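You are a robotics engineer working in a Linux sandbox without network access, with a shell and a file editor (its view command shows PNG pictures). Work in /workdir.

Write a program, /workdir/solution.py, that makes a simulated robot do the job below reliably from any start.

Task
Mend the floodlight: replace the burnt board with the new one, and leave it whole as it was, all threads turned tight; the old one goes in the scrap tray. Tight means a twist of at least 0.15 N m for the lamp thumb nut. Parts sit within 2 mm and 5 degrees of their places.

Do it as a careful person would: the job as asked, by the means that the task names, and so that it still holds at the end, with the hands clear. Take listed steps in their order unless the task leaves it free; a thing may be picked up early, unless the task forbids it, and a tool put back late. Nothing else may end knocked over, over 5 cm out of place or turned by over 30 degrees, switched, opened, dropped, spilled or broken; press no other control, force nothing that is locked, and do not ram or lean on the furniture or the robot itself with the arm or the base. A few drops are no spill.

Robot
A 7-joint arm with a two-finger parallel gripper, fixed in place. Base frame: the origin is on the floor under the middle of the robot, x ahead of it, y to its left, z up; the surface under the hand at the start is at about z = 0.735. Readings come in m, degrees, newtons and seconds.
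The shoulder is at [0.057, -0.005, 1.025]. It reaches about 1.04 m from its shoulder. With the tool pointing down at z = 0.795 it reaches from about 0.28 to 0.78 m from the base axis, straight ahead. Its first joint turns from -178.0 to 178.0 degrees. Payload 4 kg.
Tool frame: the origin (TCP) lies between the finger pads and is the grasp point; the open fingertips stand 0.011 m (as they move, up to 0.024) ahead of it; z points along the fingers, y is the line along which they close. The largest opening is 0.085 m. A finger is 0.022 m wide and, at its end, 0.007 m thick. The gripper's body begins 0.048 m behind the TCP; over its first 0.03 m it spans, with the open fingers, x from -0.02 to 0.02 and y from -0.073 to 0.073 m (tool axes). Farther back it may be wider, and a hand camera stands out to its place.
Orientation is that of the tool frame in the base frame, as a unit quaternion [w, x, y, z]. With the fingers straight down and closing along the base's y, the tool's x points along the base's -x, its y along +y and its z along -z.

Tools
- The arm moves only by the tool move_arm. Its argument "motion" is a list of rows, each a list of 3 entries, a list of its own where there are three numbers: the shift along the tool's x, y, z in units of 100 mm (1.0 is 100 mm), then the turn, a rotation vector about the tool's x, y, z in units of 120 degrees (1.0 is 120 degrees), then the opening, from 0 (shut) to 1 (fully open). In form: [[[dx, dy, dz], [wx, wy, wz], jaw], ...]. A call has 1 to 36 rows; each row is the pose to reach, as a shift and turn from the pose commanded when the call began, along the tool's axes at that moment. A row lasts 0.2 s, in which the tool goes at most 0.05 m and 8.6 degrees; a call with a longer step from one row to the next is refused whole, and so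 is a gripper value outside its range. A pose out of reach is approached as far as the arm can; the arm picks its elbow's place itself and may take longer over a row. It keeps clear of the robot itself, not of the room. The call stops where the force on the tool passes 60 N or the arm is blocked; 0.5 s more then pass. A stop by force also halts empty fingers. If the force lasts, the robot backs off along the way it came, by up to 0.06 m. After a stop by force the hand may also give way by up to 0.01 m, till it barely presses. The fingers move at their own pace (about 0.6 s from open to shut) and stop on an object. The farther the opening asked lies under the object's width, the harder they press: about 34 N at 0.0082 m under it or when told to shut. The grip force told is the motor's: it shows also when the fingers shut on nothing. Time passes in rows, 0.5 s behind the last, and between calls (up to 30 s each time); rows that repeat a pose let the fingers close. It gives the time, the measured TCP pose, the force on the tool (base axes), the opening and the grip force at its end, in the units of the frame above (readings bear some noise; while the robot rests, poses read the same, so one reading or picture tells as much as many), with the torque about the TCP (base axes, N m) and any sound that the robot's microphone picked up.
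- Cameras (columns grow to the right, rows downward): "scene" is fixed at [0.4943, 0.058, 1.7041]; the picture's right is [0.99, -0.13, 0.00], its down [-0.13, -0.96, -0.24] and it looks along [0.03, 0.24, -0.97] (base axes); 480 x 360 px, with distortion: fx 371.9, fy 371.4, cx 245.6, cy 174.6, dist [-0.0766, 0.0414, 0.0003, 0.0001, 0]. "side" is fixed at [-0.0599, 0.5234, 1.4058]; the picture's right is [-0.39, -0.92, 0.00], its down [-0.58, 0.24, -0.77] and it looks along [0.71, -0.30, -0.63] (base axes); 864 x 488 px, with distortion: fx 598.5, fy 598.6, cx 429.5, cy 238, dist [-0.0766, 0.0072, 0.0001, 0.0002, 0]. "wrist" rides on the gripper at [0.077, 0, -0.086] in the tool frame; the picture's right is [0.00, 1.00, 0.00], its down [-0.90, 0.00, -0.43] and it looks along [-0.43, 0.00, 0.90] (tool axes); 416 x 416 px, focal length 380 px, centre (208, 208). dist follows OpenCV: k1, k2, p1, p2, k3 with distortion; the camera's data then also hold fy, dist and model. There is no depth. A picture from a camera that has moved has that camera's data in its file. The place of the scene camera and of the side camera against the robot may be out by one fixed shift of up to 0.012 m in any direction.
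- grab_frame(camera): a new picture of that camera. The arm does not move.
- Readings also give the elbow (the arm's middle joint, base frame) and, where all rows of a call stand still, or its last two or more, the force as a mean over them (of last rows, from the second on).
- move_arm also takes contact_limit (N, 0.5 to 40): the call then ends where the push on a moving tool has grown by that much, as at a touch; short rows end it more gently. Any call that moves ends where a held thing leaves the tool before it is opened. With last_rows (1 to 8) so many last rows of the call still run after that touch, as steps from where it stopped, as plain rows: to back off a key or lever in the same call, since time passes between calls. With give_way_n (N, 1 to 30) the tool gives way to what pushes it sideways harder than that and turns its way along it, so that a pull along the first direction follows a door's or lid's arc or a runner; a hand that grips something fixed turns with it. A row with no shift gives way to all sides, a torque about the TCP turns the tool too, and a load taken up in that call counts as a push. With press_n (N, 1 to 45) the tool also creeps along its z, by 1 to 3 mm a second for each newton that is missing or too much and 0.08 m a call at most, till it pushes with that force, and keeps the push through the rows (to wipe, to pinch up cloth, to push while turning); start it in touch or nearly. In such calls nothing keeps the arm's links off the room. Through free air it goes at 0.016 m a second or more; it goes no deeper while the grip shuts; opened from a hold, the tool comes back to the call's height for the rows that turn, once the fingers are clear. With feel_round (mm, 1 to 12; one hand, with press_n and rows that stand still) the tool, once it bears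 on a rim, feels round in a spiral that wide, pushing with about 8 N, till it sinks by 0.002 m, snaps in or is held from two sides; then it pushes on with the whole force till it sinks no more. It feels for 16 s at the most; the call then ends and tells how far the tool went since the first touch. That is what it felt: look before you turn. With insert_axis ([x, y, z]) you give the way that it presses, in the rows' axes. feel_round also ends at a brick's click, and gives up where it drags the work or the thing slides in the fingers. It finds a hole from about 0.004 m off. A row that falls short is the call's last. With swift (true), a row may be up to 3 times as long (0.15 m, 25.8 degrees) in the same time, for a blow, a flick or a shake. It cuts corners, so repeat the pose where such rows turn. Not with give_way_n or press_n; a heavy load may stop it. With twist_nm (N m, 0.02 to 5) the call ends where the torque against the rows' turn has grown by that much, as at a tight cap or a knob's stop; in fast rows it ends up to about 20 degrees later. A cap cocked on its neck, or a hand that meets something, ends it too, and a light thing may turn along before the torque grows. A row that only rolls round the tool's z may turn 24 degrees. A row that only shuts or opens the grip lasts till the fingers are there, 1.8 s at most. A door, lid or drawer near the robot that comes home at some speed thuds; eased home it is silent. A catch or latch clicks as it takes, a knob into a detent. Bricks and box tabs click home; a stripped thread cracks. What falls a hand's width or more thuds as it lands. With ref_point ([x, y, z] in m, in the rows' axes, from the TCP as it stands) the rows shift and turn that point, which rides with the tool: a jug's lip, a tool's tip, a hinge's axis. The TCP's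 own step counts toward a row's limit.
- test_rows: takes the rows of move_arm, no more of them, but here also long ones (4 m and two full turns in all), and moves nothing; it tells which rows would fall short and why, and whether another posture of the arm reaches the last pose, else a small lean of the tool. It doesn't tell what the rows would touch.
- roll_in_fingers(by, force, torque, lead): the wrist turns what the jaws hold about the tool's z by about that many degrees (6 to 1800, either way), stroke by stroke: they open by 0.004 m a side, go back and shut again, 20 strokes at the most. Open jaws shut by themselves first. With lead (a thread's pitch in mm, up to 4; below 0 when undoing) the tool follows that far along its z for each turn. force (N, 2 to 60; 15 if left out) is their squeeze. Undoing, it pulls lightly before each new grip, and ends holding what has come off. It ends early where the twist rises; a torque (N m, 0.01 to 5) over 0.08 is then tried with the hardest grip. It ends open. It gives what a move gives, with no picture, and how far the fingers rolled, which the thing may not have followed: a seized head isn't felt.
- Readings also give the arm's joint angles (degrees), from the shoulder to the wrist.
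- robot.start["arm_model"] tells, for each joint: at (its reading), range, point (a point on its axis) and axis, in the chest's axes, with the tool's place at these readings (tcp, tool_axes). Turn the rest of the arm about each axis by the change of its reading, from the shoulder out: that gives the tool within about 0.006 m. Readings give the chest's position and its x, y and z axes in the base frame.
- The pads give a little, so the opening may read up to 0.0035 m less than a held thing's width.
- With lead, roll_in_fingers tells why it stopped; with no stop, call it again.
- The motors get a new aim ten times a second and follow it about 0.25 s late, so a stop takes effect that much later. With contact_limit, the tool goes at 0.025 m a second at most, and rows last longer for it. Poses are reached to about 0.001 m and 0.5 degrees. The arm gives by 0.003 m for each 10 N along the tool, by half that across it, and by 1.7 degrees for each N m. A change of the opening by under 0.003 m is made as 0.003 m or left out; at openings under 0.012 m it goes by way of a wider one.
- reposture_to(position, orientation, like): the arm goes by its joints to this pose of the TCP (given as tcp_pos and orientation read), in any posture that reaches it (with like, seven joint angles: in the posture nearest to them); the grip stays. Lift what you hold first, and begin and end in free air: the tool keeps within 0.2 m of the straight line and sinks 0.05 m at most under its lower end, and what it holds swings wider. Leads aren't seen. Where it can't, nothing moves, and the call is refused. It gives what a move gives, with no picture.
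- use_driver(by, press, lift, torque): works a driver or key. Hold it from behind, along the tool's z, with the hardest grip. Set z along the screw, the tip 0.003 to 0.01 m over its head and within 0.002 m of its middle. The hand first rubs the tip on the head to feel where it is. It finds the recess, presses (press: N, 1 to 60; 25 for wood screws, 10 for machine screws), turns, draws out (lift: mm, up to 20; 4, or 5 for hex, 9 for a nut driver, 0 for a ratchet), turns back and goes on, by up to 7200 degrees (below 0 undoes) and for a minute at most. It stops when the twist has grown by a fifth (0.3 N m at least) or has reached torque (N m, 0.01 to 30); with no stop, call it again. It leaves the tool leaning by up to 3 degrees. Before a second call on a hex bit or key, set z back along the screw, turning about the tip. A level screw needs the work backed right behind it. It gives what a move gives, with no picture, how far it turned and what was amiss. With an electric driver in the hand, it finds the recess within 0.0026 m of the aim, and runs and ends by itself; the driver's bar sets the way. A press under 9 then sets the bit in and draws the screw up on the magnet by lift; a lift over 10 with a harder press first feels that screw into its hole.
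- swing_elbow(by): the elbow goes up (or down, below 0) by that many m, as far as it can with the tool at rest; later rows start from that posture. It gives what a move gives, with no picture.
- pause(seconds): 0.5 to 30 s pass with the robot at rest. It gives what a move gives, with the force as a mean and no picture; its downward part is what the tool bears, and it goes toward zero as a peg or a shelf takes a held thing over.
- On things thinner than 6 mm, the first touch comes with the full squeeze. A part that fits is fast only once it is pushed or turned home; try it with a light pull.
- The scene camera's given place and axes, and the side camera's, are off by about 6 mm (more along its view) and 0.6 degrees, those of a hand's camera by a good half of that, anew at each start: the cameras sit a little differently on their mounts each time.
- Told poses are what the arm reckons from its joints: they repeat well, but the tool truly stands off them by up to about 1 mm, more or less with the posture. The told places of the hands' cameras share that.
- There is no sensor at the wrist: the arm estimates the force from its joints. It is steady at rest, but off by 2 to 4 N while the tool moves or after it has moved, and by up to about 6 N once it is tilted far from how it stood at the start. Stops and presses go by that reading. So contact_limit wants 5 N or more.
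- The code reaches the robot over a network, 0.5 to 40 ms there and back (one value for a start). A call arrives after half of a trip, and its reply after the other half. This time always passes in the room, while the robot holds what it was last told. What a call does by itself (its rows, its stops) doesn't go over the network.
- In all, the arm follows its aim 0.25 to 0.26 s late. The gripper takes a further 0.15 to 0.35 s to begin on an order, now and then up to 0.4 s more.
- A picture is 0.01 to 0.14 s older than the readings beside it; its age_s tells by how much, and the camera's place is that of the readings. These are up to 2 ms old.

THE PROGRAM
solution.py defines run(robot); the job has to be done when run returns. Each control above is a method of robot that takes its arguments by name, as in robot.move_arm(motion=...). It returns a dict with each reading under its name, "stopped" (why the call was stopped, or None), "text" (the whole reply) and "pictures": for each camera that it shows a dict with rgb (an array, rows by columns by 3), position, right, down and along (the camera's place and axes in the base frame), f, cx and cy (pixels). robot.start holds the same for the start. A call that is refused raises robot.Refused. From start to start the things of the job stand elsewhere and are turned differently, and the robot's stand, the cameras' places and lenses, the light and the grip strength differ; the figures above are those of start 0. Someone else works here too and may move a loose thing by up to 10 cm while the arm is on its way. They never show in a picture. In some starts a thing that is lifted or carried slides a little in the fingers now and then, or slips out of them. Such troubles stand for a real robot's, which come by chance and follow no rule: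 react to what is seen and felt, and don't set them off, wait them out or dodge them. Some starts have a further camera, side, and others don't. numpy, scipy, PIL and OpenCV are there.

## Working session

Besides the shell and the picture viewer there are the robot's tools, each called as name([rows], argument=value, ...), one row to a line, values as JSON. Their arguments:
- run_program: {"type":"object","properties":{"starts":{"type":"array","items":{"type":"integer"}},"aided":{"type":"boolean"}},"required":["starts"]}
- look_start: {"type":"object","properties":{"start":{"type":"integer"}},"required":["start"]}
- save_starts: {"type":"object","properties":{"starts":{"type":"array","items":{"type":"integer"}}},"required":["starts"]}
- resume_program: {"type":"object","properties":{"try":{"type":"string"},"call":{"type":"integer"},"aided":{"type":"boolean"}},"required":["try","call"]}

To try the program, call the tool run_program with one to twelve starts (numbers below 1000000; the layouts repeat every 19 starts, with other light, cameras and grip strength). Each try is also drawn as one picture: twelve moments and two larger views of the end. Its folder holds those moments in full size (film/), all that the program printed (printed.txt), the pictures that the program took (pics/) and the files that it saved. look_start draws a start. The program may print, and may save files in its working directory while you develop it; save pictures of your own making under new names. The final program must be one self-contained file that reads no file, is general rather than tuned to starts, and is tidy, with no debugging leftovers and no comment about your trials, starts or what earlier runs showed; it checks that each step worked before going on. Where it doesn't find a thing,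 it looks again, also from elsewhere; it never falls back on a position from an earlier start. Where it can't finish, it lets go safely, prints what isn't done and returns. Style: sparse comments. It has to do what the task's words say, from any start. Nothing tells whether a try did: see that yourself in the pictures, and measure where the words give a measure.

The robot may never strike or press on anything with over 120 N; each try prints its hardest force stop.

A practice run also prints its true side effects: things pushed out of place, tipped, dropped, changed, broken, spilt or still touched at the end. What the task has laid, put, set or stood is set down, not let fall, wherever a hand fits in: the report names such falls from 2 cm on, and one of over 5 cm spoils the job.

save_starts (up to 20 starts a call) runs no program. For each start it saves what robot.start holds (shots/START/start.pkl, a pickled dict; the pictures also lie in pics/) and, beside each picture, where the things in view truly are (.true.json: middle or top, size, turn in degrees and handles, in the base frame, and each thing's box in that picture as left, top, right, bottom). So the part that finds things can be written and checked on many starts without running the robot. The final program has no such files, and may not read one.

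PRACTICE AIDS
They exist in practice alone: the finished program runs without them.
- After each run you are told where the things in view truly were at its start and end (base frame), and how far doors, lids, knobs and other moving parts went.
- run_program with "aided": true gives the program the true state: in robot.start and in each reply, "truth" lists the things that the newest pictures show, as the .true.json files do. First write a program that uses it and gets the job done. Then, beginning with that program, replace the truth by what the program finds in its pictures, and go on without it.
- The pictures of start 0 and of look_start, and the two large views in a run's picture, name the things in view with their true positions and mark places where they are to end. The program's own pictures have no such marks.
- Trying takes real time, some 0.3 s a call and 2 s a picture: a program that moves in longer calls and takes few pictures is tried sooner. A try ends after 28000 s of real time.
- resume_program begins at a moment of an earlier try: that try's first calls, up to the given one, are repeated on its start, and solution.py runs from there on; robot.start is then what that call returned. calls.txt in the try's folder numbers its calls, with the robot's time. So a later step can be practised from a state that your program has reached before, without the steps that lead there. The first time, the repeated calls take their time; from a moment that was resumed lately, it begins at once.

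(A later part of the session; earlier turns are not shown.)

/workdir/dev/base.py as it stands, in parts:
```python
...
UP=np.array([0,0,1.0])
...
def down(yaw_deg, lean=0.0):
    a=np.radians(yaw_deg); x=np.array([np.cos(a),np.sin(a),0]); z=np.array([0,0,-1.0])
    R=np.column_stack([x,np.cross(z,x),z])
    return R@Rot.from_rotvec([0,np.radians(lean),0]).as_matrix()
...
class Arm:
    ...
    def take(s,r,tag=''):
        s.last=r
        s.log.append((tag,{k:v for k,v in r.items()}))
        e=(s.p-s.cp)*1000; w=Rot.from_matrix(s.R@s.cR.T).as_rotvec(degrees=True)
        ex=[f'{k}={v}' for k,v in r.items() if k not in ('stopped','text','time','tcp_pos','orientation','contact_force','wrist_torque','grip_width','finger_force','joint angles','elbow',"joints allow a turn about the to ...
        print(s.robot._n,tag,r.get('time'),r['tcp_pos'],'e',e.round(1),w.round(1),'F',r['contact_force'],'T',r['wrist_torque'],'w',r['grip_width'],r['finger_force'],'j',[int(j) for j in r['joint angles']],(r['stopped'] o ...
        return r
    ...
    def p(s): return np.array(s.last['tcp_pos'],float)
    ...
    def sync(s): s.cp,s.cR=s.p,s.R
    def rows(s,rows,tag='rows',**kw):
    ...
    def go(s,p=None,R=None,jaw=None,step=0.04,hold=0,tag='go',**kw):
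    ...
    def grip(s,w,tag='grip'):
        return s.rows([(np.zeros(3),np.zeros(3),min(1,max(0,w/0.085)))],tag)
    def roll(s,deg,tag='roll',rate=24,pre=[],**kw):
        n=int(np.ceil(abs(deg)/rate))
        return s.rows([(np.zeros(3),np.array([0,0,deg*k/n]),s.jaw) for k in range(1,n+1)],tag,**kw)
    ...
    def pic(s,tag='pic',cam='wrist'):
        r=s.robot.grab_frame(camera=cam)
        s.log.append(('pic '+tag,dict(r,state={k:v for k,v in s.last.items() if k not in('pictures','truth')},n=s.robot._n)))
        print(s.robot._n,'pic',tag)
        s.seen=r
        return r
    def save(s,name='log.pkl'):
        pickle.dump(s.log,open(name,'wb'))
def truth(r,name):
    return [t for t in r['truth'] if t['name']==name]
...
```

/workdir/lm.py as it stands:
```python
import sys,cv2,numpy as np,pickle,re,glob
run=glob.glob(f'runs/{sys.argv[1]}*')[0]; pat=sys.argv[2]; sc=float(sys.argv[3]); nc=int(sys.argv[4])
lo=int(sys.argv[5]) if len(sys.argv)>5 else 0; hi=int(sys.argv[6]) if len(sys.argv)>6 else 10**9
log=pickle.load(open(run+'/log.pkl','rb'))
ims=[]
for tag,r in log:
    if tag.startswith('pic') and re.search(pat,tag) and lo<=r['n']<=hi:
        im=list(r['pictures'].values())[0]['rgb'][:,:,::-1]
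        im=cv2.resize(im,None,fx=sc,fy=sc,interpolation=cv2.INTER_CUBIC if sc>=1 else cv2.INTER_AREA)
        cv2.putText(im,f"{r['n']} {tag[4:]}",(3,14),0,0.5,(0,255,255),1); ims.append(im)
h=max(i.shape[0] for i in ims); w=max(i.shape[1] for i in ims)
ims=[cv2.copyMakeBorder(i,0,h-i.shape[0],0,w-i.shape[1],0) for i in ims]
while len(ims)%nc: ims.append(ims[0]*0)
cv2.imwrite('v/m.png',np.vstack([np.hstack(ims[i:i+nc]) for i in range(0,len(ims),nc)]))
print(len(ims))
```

```bash
cd /workdir; sed -e "s/stopped in row \([0-9]*\):.*/STOP\1/" runs/005_start1/printed.txt | grep -v ' pic ' | grep -vE '^(time|tcp_pos|orientation|contact_force|grip_width|finger_force|joint|elbow|chest|$)' | sed -e 's/ e \[/ [/; s/, (\[0.538, 0.205, 0.742\], 40.0, 0)//' | awk 'NR<=32 || (NR>=58 && NR<=125)' | cut -c1-175;  python3 lm.py 005 'nut' 0.75 6
```

```text
2 go 486.7 [0.4875, 0.2535, 0.8702] [-0.7 -1.1  0.2] [ 0.1 -0.1 -0.1] F [0.3, 0.4, 1.5] T [-0.12, 0.06, 0.18] w 0.0371 0.1 j [1, 46, -51, 90, 39, 63, 72] 
3 go 487.8 [0.4881, 0.2542, 0.7999] [-0.1 -0.4 -0.1] [ 0.   0.1 -0. ] F [-0.3, 0.7, 0.4] T [-0.02, -0.01, 0.0] w 0.0371 0.1 j [3, 52, -48, 93, 45, 55, 67] 
5 go 489.3 [0.4881, 0.2535, 0.7608] [-0.1 -1.1  0. ] [ 0.   0.1 -0. ] F [-0.3, 0.1, 1.9] T [-0.14, -0.02, 0.02] w 0.0371 0.1 j [4, 56, -45, 94, 48, 51, 65] 
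7 grip 490.4 [0.4882, 0.2538, 0.761] [ 0.  -0.8  0.2] [ 0.   0.1 -0. ] F [-0.1, -0.2, 1.4] T [-0.08, 0.02, -0.01] w 0.0241 28.0 j [4, 56, -45, 94, 48, 51, 65] 
9 go 492.3 [0.4885, 0.253, 0.8595] [ 0.3 -1.6 -0.5] [ 0.   0.1 -0. ] F [1.6, 0.6, -0.1] T [-0.05, 0.18, 0.09] w 0.0241 27.7 j [1, 47, -51, 90, 40, 62, 71] 
10 go 493.4 [0.5413, 0.3279, 0.869] [ 0.2 -1.  -1. ] [-0.   0.3 -0. ] F [1.2, 1.3, 2.0] T [-0.03, 0.21, 0.01] w 0.0241 27.8 j [11, 55, -50, 69, 41, 73, 74] 
11 repost 497.4 [0.5411, 0.3286, 0.8688] [-0.  -0.3 -1.2] [0.1 0.1 0. ] F [0.0, 1.2, 2.2] T [-0.17, 0.08, 0.21] w 0.0241 27.8 j [11, 55, -50, 69, 41, 73, 139] 
13 go 498.6 [0.5415, 0.3286, 0.8524] [ 0.4 -0.3 -0.6] [0.1 0.1 0. ] F [-0.6, 1.5, 1.4] T [-0.11, -0.17, 0.23] w 0.0241 27.8 j [11, 56, -50, 70, 42, 71, 139] 
14 settle 499.5 [0.5416, 0.3286, 0.8526] [ 0.7 -0.4 -0.8] [0.1 0.1 0. ] F [-0.6, 1.4, 1.5] T [-0.09, -0.16, 0.23] w 0.0241 27.8 j [11, 56, -50, 70, 42, 71, 139] 
15 settle 500.4 [0.5406, 0.3285, 0.8529] [ 0.  -0.7 -0.8] [0.1 0.1 0. ] F [0.4, 1.3, 1.2] T [-0.12, -0.05, 0.2] w 0.0241 28.0 j [11, 56, -50, 70, 42, 71, 138] 
16 settle 501.4 [0.5406, 0.3297, 0.8526] [-0.4  0.2 -1.2] [0.1 0.1 0. ] F [0.7, 1.0, 0.6] T [-0.07, -0.02, 0.25] w 0.0241 27.7 j [11, 56, -50, 70, 42, 71, 138] 
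17 settle 502.3 [0.5419, 0.3288, 0.8538] [ 0.6 -0.1 -0.2] [0.1 0.1 0. ] F [0.1, 1.9, 0.7] T [-0.26, -0.01, 0.21] w 0.0241 27.4 j [11, 56, -50, 70, 42, 71, 139] 
   TRUTH lamp thumb nut [([0.541, 0.328, 0.835], 97.0, 2)]
19 land 505.0 [0.5413, 0.3292, 0.8466] [-0.   0.3  4.6] [0.2 0.2 0. ] F [-0.1, 1.1, 2.1] T [-0.18, 0.05, 0.09] w 0.0238 27.3 j [11, 57, -49, 70, 42, 70, 138] STOP11
   TRUTH lamp thumb nut [([0.541, 0.329, 0.828], 97.0, 0)]
21 press 505.8 [0.5413, 0.3292, 0.8466] [0.2 0.3 1.8] [0.2 0.2 0. ] F [-0.9, 0.3, 5.5] T [-0.19, 0.08, 0.09] w 0.0238 27.5 j [11, 57, -49, 70, 42, 70, 138] 
22 roll 510.7 [0.5408, 0.3294, 0.8458] [-0.3  0.5  1. ] [ 0.2 -0.1 -0.2] F [0.3, 1.0, 2.2] T [-0.12, 0.3, 0.1] w 0.0238 28.0 j [62, 58, 61, 73, -51, 75, -89] 
   TRUTH lamp thumb nut [([0.541, 0.329, 0.827], 168.0, 0)]
24 test 511.4 [0.5408, 0.3294, 0.8458] [-0.3  0.5 -4. ] [ 0.2  0.  -0.1] F [3.1, 3.2, -5.4] T [-0.04, 0.24, 0.12] w 0.0238 28.2 j [62, 58, 61, 73, -51, 75, -89] 
25 test 512.1 [0.5408, 0.3294, 0.8458] [-0.3  0.5  0. ] [ 0.2  0.  -0.1] F [1.4, 2.7, 0.6] T [-0.1, 0.29, 0.11] w 0.0238 29.1 j [62, 58, 61, 73, -50, 75, -89] 
26 grip 513.0 [0.5412, 0.3287, 0.8462] [ 0.1 -0.2  0.4] [ 0.2  0.  -0.1] F [1.0, 0.5, -0.3] T [-0.16, 0.3, 0.04] w 0.0328 0.2 j [62, 58, 61, 73, -50, 75, -89] 
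27 roll 518.3 [0.5414, 0.3292, 0.8466] [0.3 0.3 0.8] [ 0.  -0.2 -0.1] F [1.0, 0.2, 0.6] T [0.0, 0.32, 0.04] w 0.0328 0.0 j [6, 65, -69, 70, 60, 80, 129] 
28 go 519.0 [0.5413, 0.3291, 0.8466] [0.2 0.2 0.8] [ 0.  -0.1 -0.1] F [1.0, 0.2, 0.6] T [0.0, 0.31, 0.04] w 0.0328 0.0 j [6, 65, -69, 70, 60, 80, 129] 
29 grip 520.1 [0.5413, 0.329, 0.8466] [0.2 0.1 0.8] [ 0.  -0.1 -0.1] F [0.9, 0.1, 0.8] T [-0.02, 0.35, 0.02] w 0.0245 28.0 j [6, 65, -69, 70, 60, 80, 129] 
30 press 520.9 [0.5413, 0.329, 0.8466] [0.2 0.1 2.6] [ 0.  -0.1 -0.1] F [0.2, -0.7, 4.5] T [-0.01, 0.4, 0.04] w 0.0245 27.9 j [6, 65, -69, 70, 60, 80, 129] 
31 roll 525.4 [0.5408, 0.3295, 0.8455] [-0.3  0.6  1.5] [ 0.  -0.2 -0.2] F [-2.4, -0.8, 3.4] T [-0.04, -0.04, -0.05] w 0.0245 27.6 j [63, 60, 65, 73, -54, 77, -87] 
   TRUTH lamp thumb nut [([0.541, 0.329, 0.826], -120.0, 0)]
33 grip 526.3 [0.541, 0.3297, 0.8451] [-0.1  0.8  1.1] [ 0.  -0.2 -0.2] F [-0.4, 0.4, 1.7] T [-0.07, -0.11, 0.01] w 0.0331 0.0 j [63, 60, 65, 73, -53, 77, -87] 
34 roll 530.9 [0.541, 0.3288, 0.8458] [-0.1 -0.1  1.8] [-0.   0.1  0.2] F [1.0, 1.0, 1.7] T [-0.08, 0.2, 0.08] w 0.0331 0.0 j [6, 65, -68, 70, 58, 79, 130] 
35 go 531.6 [0.5405, 0.3293, 0.8463] [-0.6  0.4  0.8] [-0.2  0.1  0. ] F [1.7, 1.3, 1.4] T [-0.07, 0.24, -0.01] w 0.0331 0.0 j [7, 65, -67, 70, 58, 79, 130] 
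36 grip 532.7 [0.5406, 0.329, 0.8462] [-0.5  0.1  0.7] [-0.2  0.1  0. ] F [1.8, 0.4, 1.5] T [-0.22, 0.24, 0.03] w 0.0241 27.8 j [7, 65, -67, 70, 58, 79, 130] 
37 press 533.4 [0.5406, 0.329, 0.8462] [-0.5  0.1  2.5] [-0.2  0.1  0. ] F [1.2, 0.1, 4.5] T [-0.23, 0.26, 0.02] w 0.0241 27.3 j [7, 65, -67, 70, 58, 79, 130] 
63 roll 593.0 [0.5408, 0.3289, 0.8441] [-0.3  0.   1.1] [ 0.2  0.  -0.2] F [-1.2, -0.7, 1.0] T [0.01, 0.05, 0.13] w 0.0245 10.3 j [63, 61, 67, 74, -55, 78, -86] 
64 grip 594.1 [0.5408, 0.3289, 0.8441] [-0.3  0.   1.1] [ 0.2  0.  -0.1] F [-0.1, 0.3, 0.9] T [0.01, 0.01, 0.16] w 0.0328 0.0 j [63, 61, 67, 74, -55, 78, -86] 
65 roll 599.0 [0.541, 0.3293, 0.8434] [-0.1  0.4  0.4] [ 0.2 -0.1  0.2] F [-0.1, 0.8, 2.1] T [-0.05, 0.1, 0.07] w 0.0328 0.2 j [7, 62, -62, 71, 54, 76, 132] 
66 go 599.7 [0.5406, 0.3294, 0.8454] [-0.5  0.5  1.3] [ 0.2 -0.2  0. ] F [0.2, 0.8, 2.0] T [-0.1, 0.1, 0.02] w 0.0328 0.1 j [8, 62, -62, 71, 54, 76, 132] 
67 grip 600.6 [0.5408, 0.329, 0.8456] [-0.3  0.1  1.5] [ 0.2 -0.2  0. ] F [-0.2, 0.9, 4.1] T [-0.18, 0.09, 0.03] w 0.0241 8.5 j [7, 62, -62, 71, 54, 76, 132] 
68 creep 601.9 [0.5408, 0.3289, 0.8455] [-0.3  0.   1.4] [ 0.1 -0.2 -0.2] F [-0.2, 1.4, 5.2] T [-0.46, 0.08, -0.04] w 0.0241 7.9 j [8, 61, -60, 71, 52, 74, 121] 
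   TRUTH lamp thumb nut [([0.541, 0.329, 0.822], -129.0, 0)]
70 creep 603.2 [0.5409, 0.3287, 0.8454] [-0.2 -0.2  1.3] [ 0.1 -0.2 -0.1] F [-0.2, 0.1, 2.4] T [0.06, 0.03, 0.09] w 0.0241 8.0 j [9, 60, -57, 71, 50, 73, 110] 
71 creep 604.5 [0.5409, 0.3287, 0.8453] [-0.2 -0.2  1.2] [-0.  -0.2 -0.1] F [-1.7, 1.2, 0.9] T [-0.08, -0.25, 0.05] w 0.0241 7.9 j [10, 59, -55, 71, 48, 72, 99] 
72 creep 605.8 [0.541, 0.3287, 0.8453] [-0.1 -0.2  1.2] [-0.1 -0.1 -0.2] F [0.3, 1.0, 1.9] T [-0.33, 0.14, 0.1] w 0.0241 7.8 j [10, 58, -54, 70, 46, 72, 88] 
73 creep 607.1 [0.541, 0.3286, 0.8452] [-0.1 -0.3  1.1] [-0.2  0.1 -0. ] F [-1.1, -2.3, 1.7] T [-0.08, -0.01, 0.13] w 0.0241 7.4 j [11, 58, -51, 70, 44, 71, 77] 
   TRUTH lamp thumb nut [([0.541, 0.329, 0.822], -176.0, 0)]
75 creep 608.4 [0.541, 0.3285, 0.8451] [-0.1 -0.4  1. ] [-0.1  0.2  0.1] F [-1.2, -2.5, 2.1] T [-0.08, 0.12, 0.07] w 0.0238 6.6 j [12, 57, -49, 70, 42, 70, 67] 
76 creep 609.7 [0.5409, 0.3285, 0.8451] [-0.2 -0.4  1. ] [-0.2  0.1  0.2] F [0.7, -2.3, 0.7] T [-0.1, 0.34, 0.22] w 0.0238 7.6 j [13, 56, -46, 70, 39, 69, 56] 
77 creep 611.0 [0.5408, 0.3284, 0.845] [-0.3 -0.5  0.9] [0.1 0.1 0. ] F [-0.5, -1.8, 0.7] T [-0.23, 0.29, 0.03] w 0.0238 8.1 j [14, 55, -43, 71, 37, 67, 45] 
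78 creep 612.3 [0.5407, 0.3284, 0.845] [-0.4 -0.5  0.9] [-0.   0.2 -0.1] F [-0.5, -1.5, 1.5] T [-0.26, 0.08, 0.13] w 0.0238 7.6 j [14, 54, -42, 71, 36, 67, 34] 
   TRUTH lamp thumb nut [([0.541, 0.329, 0.822], 137.0, 0)]
80 creep 613.7 [0.5406, 0.3285, 0.845] [-0.5 -0.4  0.9] [-0.1  0.2  0.1] F [0.1, -2.0, 1.9] T [-0.25, 0.09, 0.18] w 0.0238 7.5 j [15, 53, -39, 71, 33, 66, 24] 
81 creep 615.0 [0.5406, 0.3287, 0.8449] [-0.5 -0.2  0.8] [-0.2  0.   0.2] F [0.2, -2.5, 2.0] T [-0.1, 0.02, 0.39] w 0.0238 7.5 j [17, 52, -36, 71, 31, 65, 13] 
82 creep 616.3 [0.5404, 0.329, 0.8448] [-0.7  0.1  0.7] [-0.2 -0.1 -0. ] F [1.3, -0.3, 1.4] T [-0.18, 0.06, 0.08] w 0.0241 8.1 j [18, 52, -33, 71, 28, 64, 2] 
83 creep 617.6 [0.5405, 0.329, 0.8448] [-0.6  0.1  0.7] [-0.3  0.   0.4] F [-0.2, -0.8, 2.0] T [0.11, -0.06, 0.16] w 0.0241 7.4 j [19, 51, -30, 71, 26, 64, -6] 
   TRUTH lamp thumb nut [([0.541, 0.329, 0.822], 91.0, 0)]
85 creep 618.9 [0.5405, 0.3289, 0.8448] [-0.6  0.   0.7] [-0.2  0.2  0.1] F [1.2, 0.4, 1.6] T [-0.15, 0.37, 0.37] w 0.0241 8.1 j [20, 50, -27, 71, 23, 63, -17] 
86 creep 620.2 [0.5406, 0.329, 0.8447] [-0.5  0.1  0.6] [0.1 0.2 0.3] F [1.2, 1.3, 2.0] T [-0.3, 0.26, 0.35] w 0.0245 9.5 j [22, 50, -24, 71, 20, 62, -27] 
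87 creep 621.5 [0.5405, 0.3289, 0.8447] [-0.6  0.   0.6] [ 0.2  0.2 -0.1] F [0.5, 1.5, 1.1] T [-0.32, 0.25, 0.01] w 0.0245 8.9 j [23, 49, -22, 71, 18, 62, -38] 
88 creep 622.8 [0.5406, 0.329, 0.8447] [-0.5  0.1  0.6] [-0.2  0.1  0.2] F [-0.3, 1.1, 2.5] T [-0.17, 0.22, 0.29] w 0.0241 8.4 j [24, 49, -18, 71, 16, 62, -48] 
   TRUTH lamp thumb nut [([0.541, 0.329, 0.822], 76.0, 0)]
90 creep 624.1 [0.5414, 0.3287, 0.8447] [ 0.3 -0.2  0.6] [-0.1  0.2  0.3] F [0.5, 0.6, 0.8] T [-0.11, 0.03, 0.25] w 0.0245 9.2 j [26, 48, -15, 71, 13, 61, -58] 
91 creep 625.4 [0.5415, 0.3286, 0.8447] [ 0.4 -0.3  0.6] [-0.2  0.2  0.2] F [0.0, -2.6, 0.7] T [-0.03, -0.02, 0.15] w 0.0241 7.6 j [27, 48, -12, 71, 10, 61, -68] 
92 creep 626.7 [0.541, 0.3288, 0.8447] [-0.1 -0.1  0.6] [-0.3 -0.  -0. ] F [1.0, -2.4, 1.2] T [-0.1, 0.34, 0.32] w 0.0245 9.0 j [28, 48, -10, 71, 9, 61, -80] 
93 creep 628.0 [0.5409, 0.3288, 0.8447] [-0.2 -0.1  0.6] [0.  0.1 0.1] F [0.5, -0.5, 0.9] T [0.0, 0.07, 0.16] w 0.0245 8.7 j [30, 47, -8, 72, 6, 60, -90] 
   TRUTH lamp thumb nut [([0.541, 0.329, 0.822], 75.0, 0)]
95 grip 629.6 [0.541, 0.329, 0.8448] [-0.1  0.1  0.7] [0.  0.1 0.1] F [0.9, 0.1, 0.9] T [0.0, 0.06, 0.08] w 0.0328 0.0 j [30, 47, -7, 72, 6, 60, -90] 
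96 roll 634.7 [0.5407, 0.3291, 0.8445] [-0.4  0.2  0.4] [0.3 0.  0.1] F [-0.1, 0.2, -0.4] T [0.04, 0.09, 0.03] w 0.0328 0.1 j [4, 76, -88, 71, 76, 92, 160] 
97 grip 636.0 [0.5408, 0.3289, 0.8446] [-0.3  0.   0.5] [0.3 0.  0.1] F [-0.6, 0.4, -0.4] T [-0.07, -0.05, 0.03] w 0.0241 8.3 j [4, 75, -88, 71, 76, 92, 160] 
98 creep 637.3 [0.5409, 0.329, 0.8445] [-0.2  0.1  0.4] [ 0.2 -0.2  0.3] F [-0.4, 1.5, 1.5] T [-0.28, 0.01, 0.25] w 0.0245 9.2 j [4, 75, -86, 71, 74, 91, 149] 
99 creep 638.6 [0.5408, 0.3289, 0.8445] [-0.3  0.   0.4] [ 0.1 -0.2  0.1] F [-0.1, 1.3, 0.9] T [-0.09, -0.02, 0.03] w 0.0241 8.2 j [5, 74, -85, 71, 74, 90, 137] 
100 creep 639.9 [0.5413, 0.3291, 0.8445] [0.2 0.2 0.4] [-0.2 -0.2  0.2] F [1.1, 0.1, 0.3] T [-0.03, 0.14, 0.26] w 0.0245 8.4 j [5, 73, -83, 70, 72, 89, 125] 
101 creep 641.8 [0.5413, 0.329, 0.8444] [0.2 0.1 0.3] [-0.2 -0.1  0.2] F [-1.1, 1.4, 0.6] T [-0.3, -0.21, 0.11] w 0.0245 9.5 j [5, 73, -83, 70, 72, 89, 113] 
   TRUTH lamp thumb nut [([0.541, 0.329, 0.822], 75.0, 0)]
103 creep 643.1 [0.5415, 0.3288, 0.8444] [ 0.4 -0.1  0.3] [-0.1 -0.2 -0.1] F [1.8, 1.1, 0.4] T [-0.12, 0.06, 0.34] w 0.0241 9.3 j [5, 72, -82, 70, 71, 88, 101] 
104 creep 645.2 [0.5408, 0.3291, 0.8445] [-0.3  0.2  0.4] [-0.3 -0.2  0.1] F [0.9, 0.0, 1.7] T [0.0, 0.19, 0.13] w 0.0245 9.9 j [5, 71, -80, 70, 69, 87, 90] 
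105 creep 646.5 [0.5417, 0.3284, 0.8449] [ 0.6 -0.5  0.8] [-0.2 -0.2  0.1] F [1.1, 2.1, 1.6] T [-0.21, -0.17, 0.05] w 0.0241 8.9 j [5, 71, -79, 70, 69, 87, 78] 
106 creep 647.8 [0.5409, 0.3285, 0.8452] [-0.2 -0.4  1.1] [0.2 0.2 0.3] F [-3.0, 0.1, 1.3] T [-0.07, 0.09, 0.16] w 0.0245 10.2 j [5, 70, -78, 70, 67, 85, 67] 
   TRUTH lamp thumb nut [([0.541, 0.329, 0.822], 74.0, 0)]
108 creep 650.0 [0.541, 0.3284, 0.8453] [-0.1 -0.5  1.2] [-0.2  0.2  0.1] F [0.1, 0.9, 2.4] T [-0.27, 0.33, 0.04] w 0.0245 9.3 j [5, 69, -76, 70, 66, 85, 55] 
   TRUTH lamp thumb nut [([0.541, 0.329, 0.822], 74.0, 0)]
110 RIF 664.2 [0.5407, 0.3286, 0.8452] [-0.4 -0.3  1.1] [-0.  -0.1 -5.6] F [1.4, 2.0, 1.4] T [-0.38, 0.36, 0.04] w 0.0371 0.0 j [6, 67, -72, 71, 63, 82, 51] the twist at the w
mean force: [1.41, 1.99, 1.41]
wrist_torque: [-0.38, 0.36, 0.04]
fingers rolled: 27.0
strokes: 2
stopped: the twist at the wrist rose to the torque asked for
   TRUTH lamp thumb nut [([0.541, 0.329, 0.822], 50.0, 0)]
112 grip 665.4 [0.5407, 0.3286, 0.8453] [0.  0.  0.1] [0. 0. 0.] F [1.5, 2.0, 1.5] T [-0.39, 0.36, 0.05] w 0.0338 0.0 j [6, 67, -72, 71, 63, 82, 51] 
113 go 666.1 [0.5409, 0.3285, 0.8752] [ 0.2 -0.1  0. ] [ 0.1 -0.1  0. ] F [0.4, 2.6, 0.1] T [-0.33, 0.1, 0.13] w 0.0338 0.0 j [6, 65, -73, 69, 61, 84, 52] 
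114 go 667.4 [0.5378, 0.2056, 0.8706] [-0.2  0.6  0.6] [ 0.3 -0.1  0.5] F [1.5, 0.7, 1.1] T [-0.07, 0.22, 0.03] w 0.0367 0.0 j [-11, 63, -78, 84, 62, 82, 67] 
115 go 668.5 [0.5382, 0.2051, 0.7999] [ 0.2  0.1 -0.1] [0.  0.1 0.3] F [0.0, 1.4, 1.5] T [-0.27, 0.23, 0.19] w 0.0367 0.0 j [-11, 69, -74, 88, 68, 76, 64] 
117 go 670.1 [0.538, 0.2056, 0.7609] [0.  0.6 0.1] [0.  0.1 0.3] F [1.5, 1.2, 2.1] T [-0.18, 0.39, 0.34] w 0.0367 0.1 j [-10, 72, -71, 89, 71, 72, 62] 
119 grip 671.2 [0.538, 0.2056, 0.7609] [0.  0.6 0.1] [0.  0.1 0.3] F [1.5, 1.2, 2.1] T [-0.18, 0.39, 0.35] w 0.0 23.1 j [-10, 72, -71, 89, 71, 72, 62] 
121 go 672.5 [0.5381, 0.2049, 0.8604] [ 0.1 -0.1  0.4] [ 0.1 -0.   0.3] F [1.5, 0.4, 0.0] T [-0.06, 0.61, 0.05] w 0.0 22.9 j [-11, 64, -78, 85, 63, 81, 66] 
122 go 673.5 [0.6114, 0.2593, 0.8697] [-0.5  1.2 -0.3] [-0.   0.3  0.3] F [-0.4, 0.9, 1.8] T [-0.12, -0.08, 0.11] w 0.0 22.4 j [0, 68, -75, 61, 64, 88, 77] 
123 repost 677.5 [0.6122, 0.2581, 0.8698] [ 0.3 -0.  -0.2] [0.2 0.1 0.2] F [-0.4, 1.2, 0.8] T [-0.02, 0.1, 0.16] w 0.0 22.5 j [0, 67, -73, 61, 62, 86, 140] 
125 go 678.6 [0.6115, 0.258, 0.8532] [-0.4 -0.1  0.2] [0.1 0.1 0.2] F [-0.4, 1.1, 1.9] T [-0.07, -0.08, 0.13] w 0.0 22.9 j [0, 68, -72, 62, 62, 85, 139] 
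   TRUTH lamp thumb nut [([0.541, 0.329, 0.822], 50.0, 0), ([0.459, 0.165, 0.742], 40.0, 0)]
127 land 682.4 [0.612, 0.2583, 0.8469] [0.1 0.2 5.9] [0.1 0.1 0.2] F [-1.0, 0.1, 3.2] T [-0.22, 0.0, 0.29] w 0.0 22.8 j [0, 69, -71, 63, 62, 84, 139] STOP16
   TRUTH lamp thumb nut [([0.541, 0.329, 0.822], 50.0, 0), ([0.459, 0.165, 0.742], 40.0, 0)]
129 press 683.1 [0.612, 0.2584, 0.8469] [0.1 0.3 1.8] [0.1 0.  0.2] F [-1.2, 0.1, 5.2] T [-0.2, -0.01, 0.28] w 0.0 22.5 j [0, 68, -71, 63, 62, 84, 139] 
12
```

View /workdir/v/m.png

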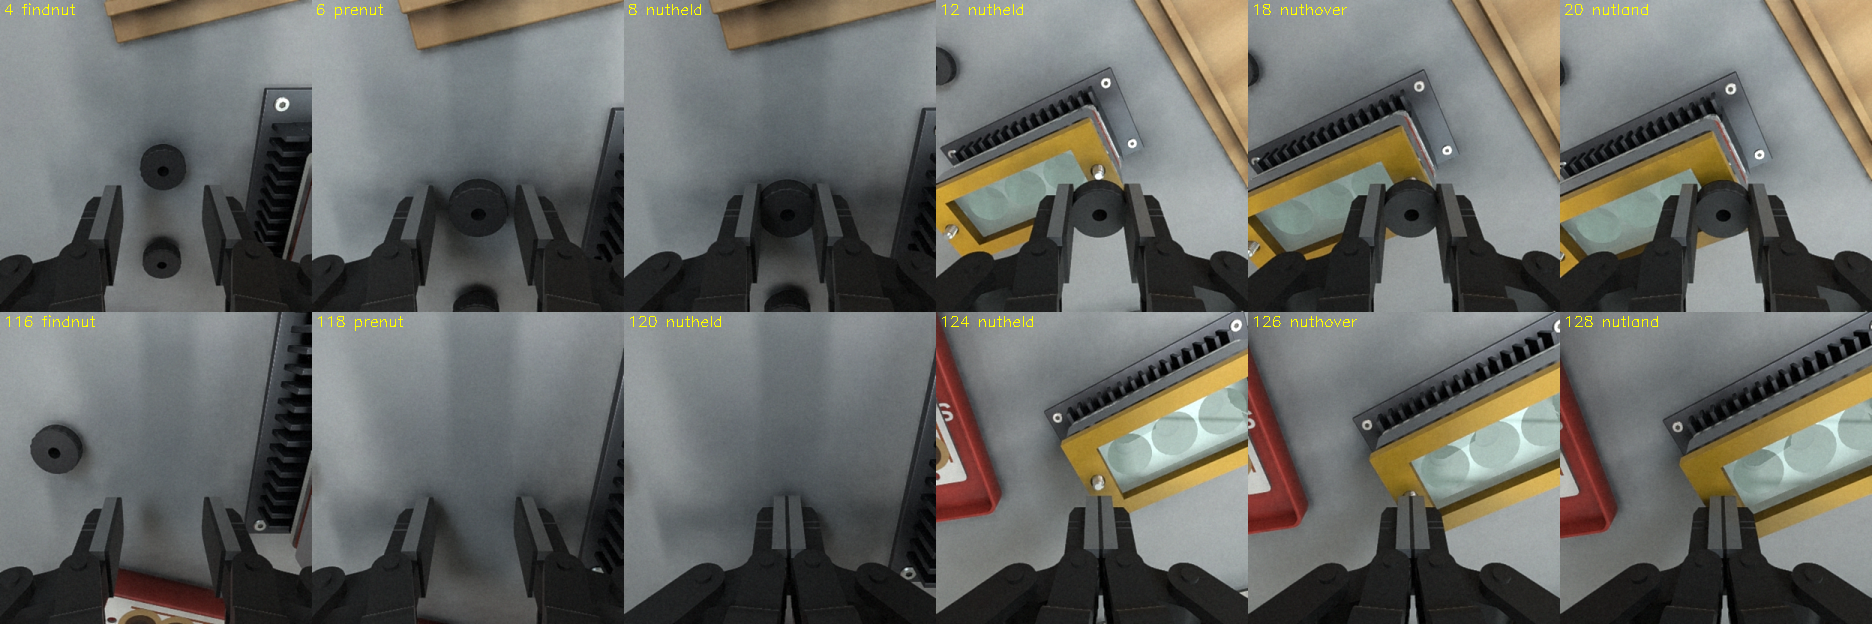

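```bash
cd /workdir; grep -n roll_in runs/005_start1/calls.txt; sed -n 497,503p runs/005_start1/calls.txt
cat > dev/e5.py <<'E'
def run(robot):
    a=Arm(robot)
    try: job(robot,a)
    finally: a.save()
def job(robot,a):
    L=np.array([0.5765,0.2935])
    u=np.array([1,-1])/2**.5; v=np.array([1,1])/2**.5
    N=[L-0.05*u,L+0.05*u]
    def tr(): 
        t=truth(a.pic('x'),'lamp thumb nut'); print('   ',[(x['centre'],x['yaw'],x['tilt']) for x in t]); return t
    def still(): a.take(robot.pause(seconds=0.5),'pause')
    a.grip(0.033); a.roll(-60); a.grip(0); tr()
    for k in range(14):
        a.roll(4,rate=2,tag='tight'); 
        if k%2: tr()
    a.grip(0.035); a.go(a.cp+0.03*UP)
    a.go([0.538,0.205,0.87],down(135),jaw=0.037/0.085); a.go([0.538,0.205,0.82],hold=1); t=tr()
    q=[x for x in t if x['centre'][2]<0.8][0]['centre'][:2]
    a.go([*q,0.80],hold=1); t=tr(); q=[x for x in t if x['centre'][2]<0.8][0]['centre'][:2]
    a.go([*q,0.7608],step=0.01,hold=1); a.grip(0); a.go([*q,0.86]); n=N[1]; a.go([*n,0.86],hold=1)
    for off in (0.0,0.001,0.0015,0.002,0.003):
        for d in (u,v):
            P=n+off*d
            a.go([*P,0.853],step=0.01,hold=1); 
            a.go(a.cp-0.012*UP,step=0.0007,contact_limit=6,tag='land %g'%off); print('   off',((a.p[:2]-n)*1000).round(1)); tr()
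            a.go([*P,0.856],step=0.01)
            if off==0: break
    P=n+0.003*v
    a.go([*P,0.8505],step=0.01,hold=1)
    r=a.rows([(np.zeros(3),np.zeros(3),0)]*5,tag='feel',press_n=8,feel_round=4); print(r['text']); a.sync(); tr()
    a.roll(90); tr(); a.go(a.cp+0.005*UP); tr()
E
cat dev/base.py dev/e5.py > solution.py
```

```text
497:497 664.2 s roll_in_fingers
559:559 784.2 s roll_in_fingers
561:561 786.3 s roll_in_fingers
497 664.2 s roll_in_fingers
498 664.2 s grab_frame
499 665.4 s move_arm
500 666.1 s move_arm
501 667.4 s move_arm
502 668.5 s move_arm
503 668.5 s grab_frame
```

resume_program(try="005_start1", call=498, aided=true)

```text
start 1: the program ran to its end; ended at 748 s after 79 calls; force stops 0; side effects: fd sink is still touched; picture: runs/006_start1/film.png
truly, at the start (base frame, m): new board middle [0.524, 0.519, 0.749], turned -33.0 degrees; spacer plate middle [0.576, 0.293, 0.78], turned -45.0 degrees; reflector block middle [0.576, 0.293, 0.792], turned -45.0 degrees; cover pane middle [0.576, 0.293, 0.804], turned -45.0 degrees; front frame middle [0.576, 0.293, 0.811], turned -45.0 degrees; lamp thumb nut middle [0.541, 0.329, 0.822], turned -45.0 degrees; lamp thumb nut middle [0.612, 0.258, 0.822], turned -45.0 degrees; burnt board middle [0.576, 0.293, 0.775], turned -45.0 degrees; scrap tray top [0.643, 0.116, 0.739], turned -62.0 degrees; o-ring tin middle [0.308, 0.506, 0.744], turned -37.0 degrees; ribbed parts rest middle [0.467, 0.431, 0.741], turned -33.0 degrees; blue shipping box right front ear middle [0.194, 0.519, 0.736], turned to -0.0 degrees (shut 90.0, open 0.0); blue shipping box right side middle [0.256, 0.58, 0.736], turned to 0.0 degrees (shut 90.0, open 0.0); spare cell case middle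 [0.385, 0.583, 0.744], turned -49.0 degrees; blue shipping box right back ear middle [0.316, 0.641, 0.736], turned to 0.0 degrees (shut 90.0, open 0.0)
truly, at the end (base frame, m): new board middle [0.576, 0.294, 0.775], turned -45.0 degrees; spacer plate middle [0.577, 0.293, 0.78], turned -45.0 degrees; reflector block middle [0.577, 0.293, 0.792], turned -45.0 degrees; cover pane middle [0.577, 0.293, 0.804], turned -45.0 degrees; front frame middle [0.577, 0.294, 0.811], turned -45.0 degrees; lamp thumb nut middle [0.541, 0.329, 0.822], turned 43.0 degrees; lamp thumb nut middle [0.455, 0.162, 0.742], turned 56.0 degrees; burnt board middle [0.643, 0.116, 0.741], turned 28.0 degrees; scrap tray top [0.643, 0.116, 0.739], turned -62.0 degrees; scrap tray middle [0.643, 0.116, 0.747], turned -62.0 degrees; ribbed parts rest middle [0.467, 0.431, 0.741], turned -33.0 degrees; leaflet middle [0.837, 0.48, 0.868], turned -53.0 degrees; o-ring tin middle [0.308, 0.506, 0.744], turned -37.0 degrees; spare cell case middle [0.385, 0.583, 0.744], turned -49.0 degrees
truly, parts that move: blue shipping box right front ear turns from 90 (shut) to 0 (open) degrees: -0 at the start, -0 to -0 on the way, -0 at the end; blue shipping box right side turns from 90 (shut) to 0 (open) degrees: 0 at the start, 0 to 0 on the way, 0 at the end; blue shipping box right back ear turns from 90 (shut) to 0 (open) degrees: 0 at the start, 0 to 0 on the way, 0 at the end
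  -0.1  0.3] F [0.4, 0.0, 1.1] T [0.06, 0.16, 0.15] w 0.0 22.5 j [0, 69, -72, 62, 63, 85, 77] 
71 land 0.003 738.1 [0.6141, 0.2601, 0.847] e [ 0.1 -0.2  6. ] [-0.  -0.1  0.3] F [-0.7, -0.2, 2.8] T [0.01, -0.07, 0.14] w 0.0 22.7 j [0, 69, -72, 62, 63, 85, 76] stopped in row 14: the force on the tool changed by as much as was ask stopped in row 14=the force on the tool changed by as much as was asked; the commanded pose now lies on the row's line, as far along as the tool got
   off [2.2 2. ]
72 pic x
    [([0.541, 0.329, 0.822], 43.0, 0), ([0.455, 0.162, 0.742], 56.0, 0)]
73 go 738.8 [0.6139, 0.2605, 0.8556] e [-0.1  0.2 -0.4] [-0.  -0.1  0.3] F [0.4, 0.4, 0.2] T [-0.05, 0.12, -0.05] w 0.0 22.9 j [0, 68, -72, 62, 63, 85, 77] 
74 go 739.7 [0.6141, 0.2603, 0.85] e [ 0.1  0.  -0.5] [-0.  -0.1  0.3] F [0.3, 0.2, 2.7] T [0.07, 0.13, -0.09] w 0.0 22.8 j [0, 69, -72, 62, 63, 85, 77] 
75 feel 745.4 [0.6167, 0.2655, 0.8411] e [ 2.7  5.2 -9.4] [-0.1 -0.2  0.2] F [0.2, 1.0, 2.7] T [-0.08, 0.02, 0.13] w 0.0 22.5 j [1, 69, -71, 61, 63, 84, 77] stopped in row 5: it sank and bears again, or is held from two sides;  the tool went since the first touch=[0.0027, 0.0048, -0.0057] stopped in row 5=it sank and bears again, or is held from two sides; the commanded pose is now the measured one
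time: 745.4
tcp_pos: [0.6167, 0.2655, 0.8411]
orientation: [0.002, 0.381, 0.925, 0.0]
contact_force: [0.2, 1.0, 2.7]
mean force: [0.31, -0.09, 9.04]
wrist_torque: [-0.08, 0.02, 0.13]
grip_width: 0.0
finger_force: 22.5
joint angles: [1.2, 69.6, -71.0, 61.7, 63.2, 84.0, 77.2]
elbow: [0.452, -0.0019, 1.1769]
joints allow a turn about the tool's z of: [310.0, -100.0]
the tool went since the first touch: [0.0027, 0.0048, -0.0057]
chest position: [0.0001, -0.0001, 1.0249]
chest axes: [[1.0, 0.0, 0.0], [0.0, 1.0, 0.0], [0.0, 0.0, 1.0]]
stopped in row 5: it sank and bears again, or is held from two sides; the commanded pose is now the measured one
76 pic x
    [([0.541, 0.329, 0.822], 43.0, 0), ([0.455, 0.162, 0.742], 56.0, 0)]
77 roll 747.2 [0.6233, 0.2581, 0.8416] e [ 6.6 -7.4  0.5] [-0.1 -0.7 -0.7] F [6.7, -4.3, 1.3] T [-0.37, -0.1, 0.44] w 0.0 22.4 j [21, 52, -7, 63, 7, 64, 15] 
78 pic x
    [([0.541, 0.329, 0.822], 43.0, 0), ([0.455, 0.162, 0.742], 56.0, 0)]
79 go 747.9 [0.6232, 0.2582, 0.842] e [ 6.5 -7.3 -4.1] [-0.5 -0.7 -0.7] F [8.6, -3.9, -4.8] T [-0.46, -0.18, 0.45] w 0.0 22.2 j [21, 52, -7, 62, 7, 64, 15] 
80 pic x
    [([0.541, 0.329, 0.822], 43.0, 0), ([0.455, 0.162, 0.742], 56.0, 0)]
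```

```bash
cd /workdir; ls runs; sed -e "s/stopped in row \([0-9]*\):.*/STOP\1/" runs/006_start1/printed.txt | grep -v ' pic ' | head -48 | sed -e 's/ e \[/ [/' | cut -c1-175; python3 lm.py 006 'x' 0.6 6
```

```text
002_start1
003_start1
004_start1
005_start1
006_start1
2 grip 665.4 [0.5408, 0.3289, 0.8454] [0.  0.  0.1] [0. 0. 0.] F [1.4, 2.0, 1.4] T [-0.39, 0.35, 0.05] w 0.0331 0.1 j [6, 67, -72, 71, 63, 82, 51] 
3 roll 666.9 [0.5413, 0.3286, 0.8457] [ 0.5 -0.3  0.4] [ 0.1 -0.   0.6] F [0.2, 0.9, 0.9] T [-0.12, 0.16, -0.01] w 0.0331 0.1 j [5, 72, -81, 70, 70, 88, 109] 
4 grip 668.2 [0.5408, 0.3289, 0.8452] [ 0.   0.  -0.1] [ 0.1 -0.   0.2] F [0.8, 0.3, 2.4] T [0.34, 0.21, 0.08] w 0.0241 27.5 j [5, 72, -81, 70, 70, 88, 108] 
    [([0.541, 0.329, 0.822], 50.0, 0), ([0.538, 0.205, 0.742], 40.0, 0)]
6 tight 669.1 [0.5405, 0.3289, 0.8452] [-0.3  0.  -0.1] [ 0.2 -0.   0.7] F [1.5, 1.6, 1.5] T [-0.08, 0.21, 0.38] w 0.0241 27.8 j [5, 72, -81, 71, 70, 87, 105] 
7 tight 670.0 [0.5403, 0.329, 0.8452] [-0.5  0.1 -0.1] [0.1 0.1 1. ] F [2.1, 0.6, 1.9] T [-0.08, 0.38, 0.63] w 0.0241 27.6 j [5, 71, -80, 70, 69, 87, 101] 
    [([0.541, 0.329, 0.822], 46.0, 0), ([0.538, 0.205, 0.742], 40.0, 0)]
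9 tight 671.0 [0.5407, 0.329, 0.8452] [-0.1  0.1 -0.1] [-0.1  0.1  0.8] F [1.7, 1.7, 1.2] T [-0.19, 0.29, 0.51] w 0.0245 27.8 j [5, 71, -80, 70, 69, 87, 97] 
10 tight 671.9 [0.5405, 0.329, 0.8452] [-0.3  0.1 -0.1] [-0.1  0.1  0.8] F [0.1, 1.9, 0.7] T [-0.25, 0.12, 0.45] w 0.0245 27.8 j [5, 71, -79, 70, 68, 86, 94] 
    [([0.541, 0.329, 0.822], 45.0, 0), ([0.538, 0.205, 0.742], 40.0, 0)]
12 tight 672.8 [0.5404, 0.3291, 0.8451] [-0.4  0.2 -0.2] [-0.1  0.1  0.6] F [0.6, 2.1, 0.4] T [-0.25, 0.26, 0.35] w 0.0245 27.8 j [5, 71, -79, 70, 69, 87, 89] 
13 tight 673.7 [0.5405, 0.3291, 0.8451] [-0.3  0.2 -0.2] [-0.   0.2  0.5] F [-1.7, 0.7, 1.8] T [-0.24, 0.21, 0.17] w 0.0245 27.8 j [5, 71, -79, 70, 68, 86, 85] 
    [([0.541, 0.329, 0.822], 45.0, 0), ([0.538, 0.205, 0.742], 40.0, 0)]
15 tight 674.6 [0.5408, 0.329, 0.8451] [ 0.   0.1 -0.2] [-0.1 -0.2  0.6] F [-0.1, -0.6, 1.5] T [0.09, 0.07, 0.28] w 0.0241 27.7 j [5, 70, -78, 71, 68, 86, 81] 
16 tight 675.5 [0.5408, 0.329, 0.8451] [ 0.   0.1 -0.2] [-0.1 -0.2  0.8] F [0.8, 1.1, 0.7] T [-0.12, 0.12, 0.34] w 0.0241 27.4 j [5, 70, -77, 71, 67, 85, 78] 
    [([0.541, 0.329, 0.822], 45.0, 0), ([0.538, 0.205, 0.742], 40.0, 0)]
18 tight 676.4 [0.5404, 0.3292, 0.8451] [-0.4  0.3 -0.2] [-0.2 -0.2  1. ] F [0.0, 2.0, 1.0] T [-0.16, 0.12, 0.43] w 0.0241 27.8 j [5, 69, -77, 71, 67, 85, 74] 
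19 tight 677.3 [0.5404, 0.3293, 0.8451] [-0.4  0.4 -0.2] [-0.2 -0.   0.8] F [-2.4, 1.1, 1.8] T [-0.12, 0.2, 0.42] w 0.0241 27.9 j [5, 70, -77, 70, 67, 85, 70] 
    [([0.541, 0.329, 0.822], 44.0, 0), ([0.538, 0.205, 0.742], 40.0, 0)]
21 tight 678.2 [0.5406, 0.3291, 0.8451] [-0.2  0.2 -0.2] [0.2 0.1 0.8] F [-0.5, 1.4, 1.9] T [-0.17, -0.03, 0.44] w 0.0245 27.8 j [5, 69, -76, 71, 66, 84, 66] 
22 tight 679.1 [0.5407, 0.329, 0.8451] [-0.1  0.1 -0.2] [0.2 0.1 0.6] F [-0.7, 1.8, 2.0] T [-0.53, 0.04, 0.48] w 0.0245 27.6 j [5, 69, -76, 70, 66, 84, 62] 
    [([0.541, 0.329, 0.822], 43.0, 0), ([0.538, 0.205, 0.742], 40.0, 0)]
24 tight 680.0 [0.5407, 0.329, 0.845] [-0.1  0.1 -0.3] [0.1 0.1 0.5] F [0.3, 0.5, 2.0] T [-0.29, 0.17, 0.4] w 0.0245 27.6 j [5, 69, -75, 70, 65, 84, 58] 
25 tight 681.0 [0.5405, 0.3294, 0.845] [-0.3  0.5 -0.3] [0.2 0.2 0.5] F [0.2, 1.2, 1.0] T [-0.24, 0.08, 0.28] w 0.0245 27.9 j [5, 68, -74, 70, 64, 83, 55] 
    [([0.541, 0.329, 0.822], 43.0, 0), ([0.538, 0.205, 0.742], 40.0, 0)]
27 grip 682.1 [0.5403, 0.3283, 0.845] [-0.5 -0.6 -0.3] [0.2 0.2 0.1] F [-0.2, 0.7, 1.2] T [-0.27, 0.1, 0.04] w 0.0356 0.1 j [5, 68, -74, 71, 64, 83, 54] 
28 go 682.8 [0.5413, 0.3284, 0.8759] [ 0.5 -0.5  0.6] [0.2 0.  0.1] F [-0.7, 1.8, 1.9] T [-0.26, -0.03, -0.07] w 0.0356 0.0 j [5, 66, -76, 68, 63, 86, 55] 
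29 go 684.1 [0.5383, 0.2045, 0.8698] [ 0.3 -0.5 -0.2] [ 0.2 -0.1  0.3] F [0.7, 0.9, 1.0] T [-0.09, 0.3, 0.22] w 0.0356 0.1 j [-12, 65, -81, 84, 64, 83, 66] 
30 go 685.2 [0.5381, 0.2052, 0.8193] [ 0.1  0.2 -0.7] [0.1 0.1 0.3] F [-0.4, 0.5, 1.6] T [0.05, 0.09, 0.06] w 0.0356 0.0 j [-11, 68, -77, 87, 67, 79, 64] 
    [([0.541, 0.329, 0.822], 43.0, 0), ([0.538, 0.205, 0.742], 40.0, 0)]
32 go 686.1 [0.538, 0.2046, 0.7993] [ 0.  -0.4 -0.7] [0.1 0.1 0.3] F [0.9, -1.3, 2.6] T [0.29, 0.21, 0.18] w 0.0356 0.0 j [-11, 70, -76, 88, 70, 78, 63] 
    [([0.541, 0.329, 0.822], 43.0, 0), ([0.484, 0.178, 0.742], 38.0, 0)]
34 go 688.4 [0.4861, 0.1777, 0.7652] [ 2.1 -0.3  4.4] [-0.  -0.1  0.3] F [3.8, 1.3, 8.9] T [-0.44, 0.19, 0.3] w 0.0364 0.1 j [-16, 71, -74, 101, 74, 72, 54] 
35 grip 689.7 [0.4842, 0.1779, 0.761] [ 0.2 -0.1  0.2] [-0.  -0.1  0.3] F [1.3, 1.4, 1.5] T [-0.17, 0.27, 0.29] w 0.0 22.7 j [-16, 71, -74, 102, 74, 71, 54] 
36 go 691.0 [0.4841, 0.1778, 0.8605] [ 0.1 -0.2  0.5] [-0.  -0.1  0.3] F [0.5, 1.3, 1.2] T [-0.2, 0.34, 0.1] w 0.0 22.9 j [-17, 62, -82, 97, 63, 79, 59] 
37 go 692.5 [0.6118, 0.2584, 0.8597] [-0.1  0.3 -0.3] [-0.1 -0.1  0.3] F [-0.6, 0.5, 0.6] T [-0.05, -0.01, 0.17] w 0.0 22.7 j [0, 70, -77, 62, 66, 88, 76] 
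38 go 693.4 [0.6123, 0.2585, 0.8533] [0.4 0.4 0.3] [-0.  -0.1  0.3] F [0.5, 1.6, 1.0] T [-0.25, 0.12, 0.04] w 0.0 22.7 j [0, 70, -76, 62, 67, 87, 75] 
39 land 0 696.9 [0.6117, 0.2581, 0.8468] [-0.2 -0.   5.8] [-0.  -0.1  0.3] F [0.6, 0.5, 2.2] T [-0.06, 0.04, 0.13] w 0.0 22.2 j [0, 71, -76, 63, 67, 86, 75] STOP15
   off [-0.2 -0. ]
    [([0.541, 0.329, 0.822], 43.0, 0), ([0.455, 0.162, 0.742], 56.0, 0)]
41 go 697.6 [0.6121, 0.2581, 0.8559] [ 0.2 -0.  -0.1] [-0.  -0.1  0.3] F [1.7, 1.6, 0.0] T [-0.18, 0.43, 0.09] w 0.0 22.9 j [0, 70, -76, 62, 66, 87, 75] 
42 go 698.5 [0.6129, 0.2578, 0.8525] [ 0.3  0.4 -0.5] [-0.  -0.1  0.3] F [1.0, 2.1, 0.9] T [-0.33, 0.29, 0.2] w 0.0 22.5 j [0, 70, -76, 62, 66, 87, 76] 
43 land 0.001 702.0 [0.6123, 0.2576, 0.8467] [-0.3  0.2  5.7] [-0.  -0.1  0.3] F [1.6, 1.3, 1.7] T [-0.12, 0.25, 0.2] w 0.0 22.7 j [0, 70, -75, 63, 66, 86, 75] STOP15
   off [ 0.4 -0.5]
    [([0.541, 0.329, 0.822], 43.0, 0), ([0.455, 0.162, 0.742], 56.0, 0)]
45 go 702.7 [0.6123, 0.2573, 0.8558] [-0.3 -0.1 -0.2] [-0.  -0.1  0.3] F [1.8, 1.1, -0.3] T [-0.01, 0.26, 0.16] w 0.0 22.6 j [0, 70, -76, 62, 66, 87, 76] 
46 go 703.6 [0.6122, 0.2589, 0.8534] [-0.4  0.   0.4] [-0.  -0.1  0.3] F [0.6, 1.0, 1.0] T [-0.01, 0.05, 0.16] w 0.0 22.5 j [0, 70, -75, 62, 66, 87, 76] 
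47 land 0.001 707.1 [0.6127, 0.2593, 0.8468] [0.1 0.4 5.8] [-0.  -0.1  0.3] F [0.8, 1.1, 3.2] T [-0.04, 0.21, 0.26] w 0.0 22.6 j [0, 70, -75, 62, 66, 86, 75] STOP15
24
```

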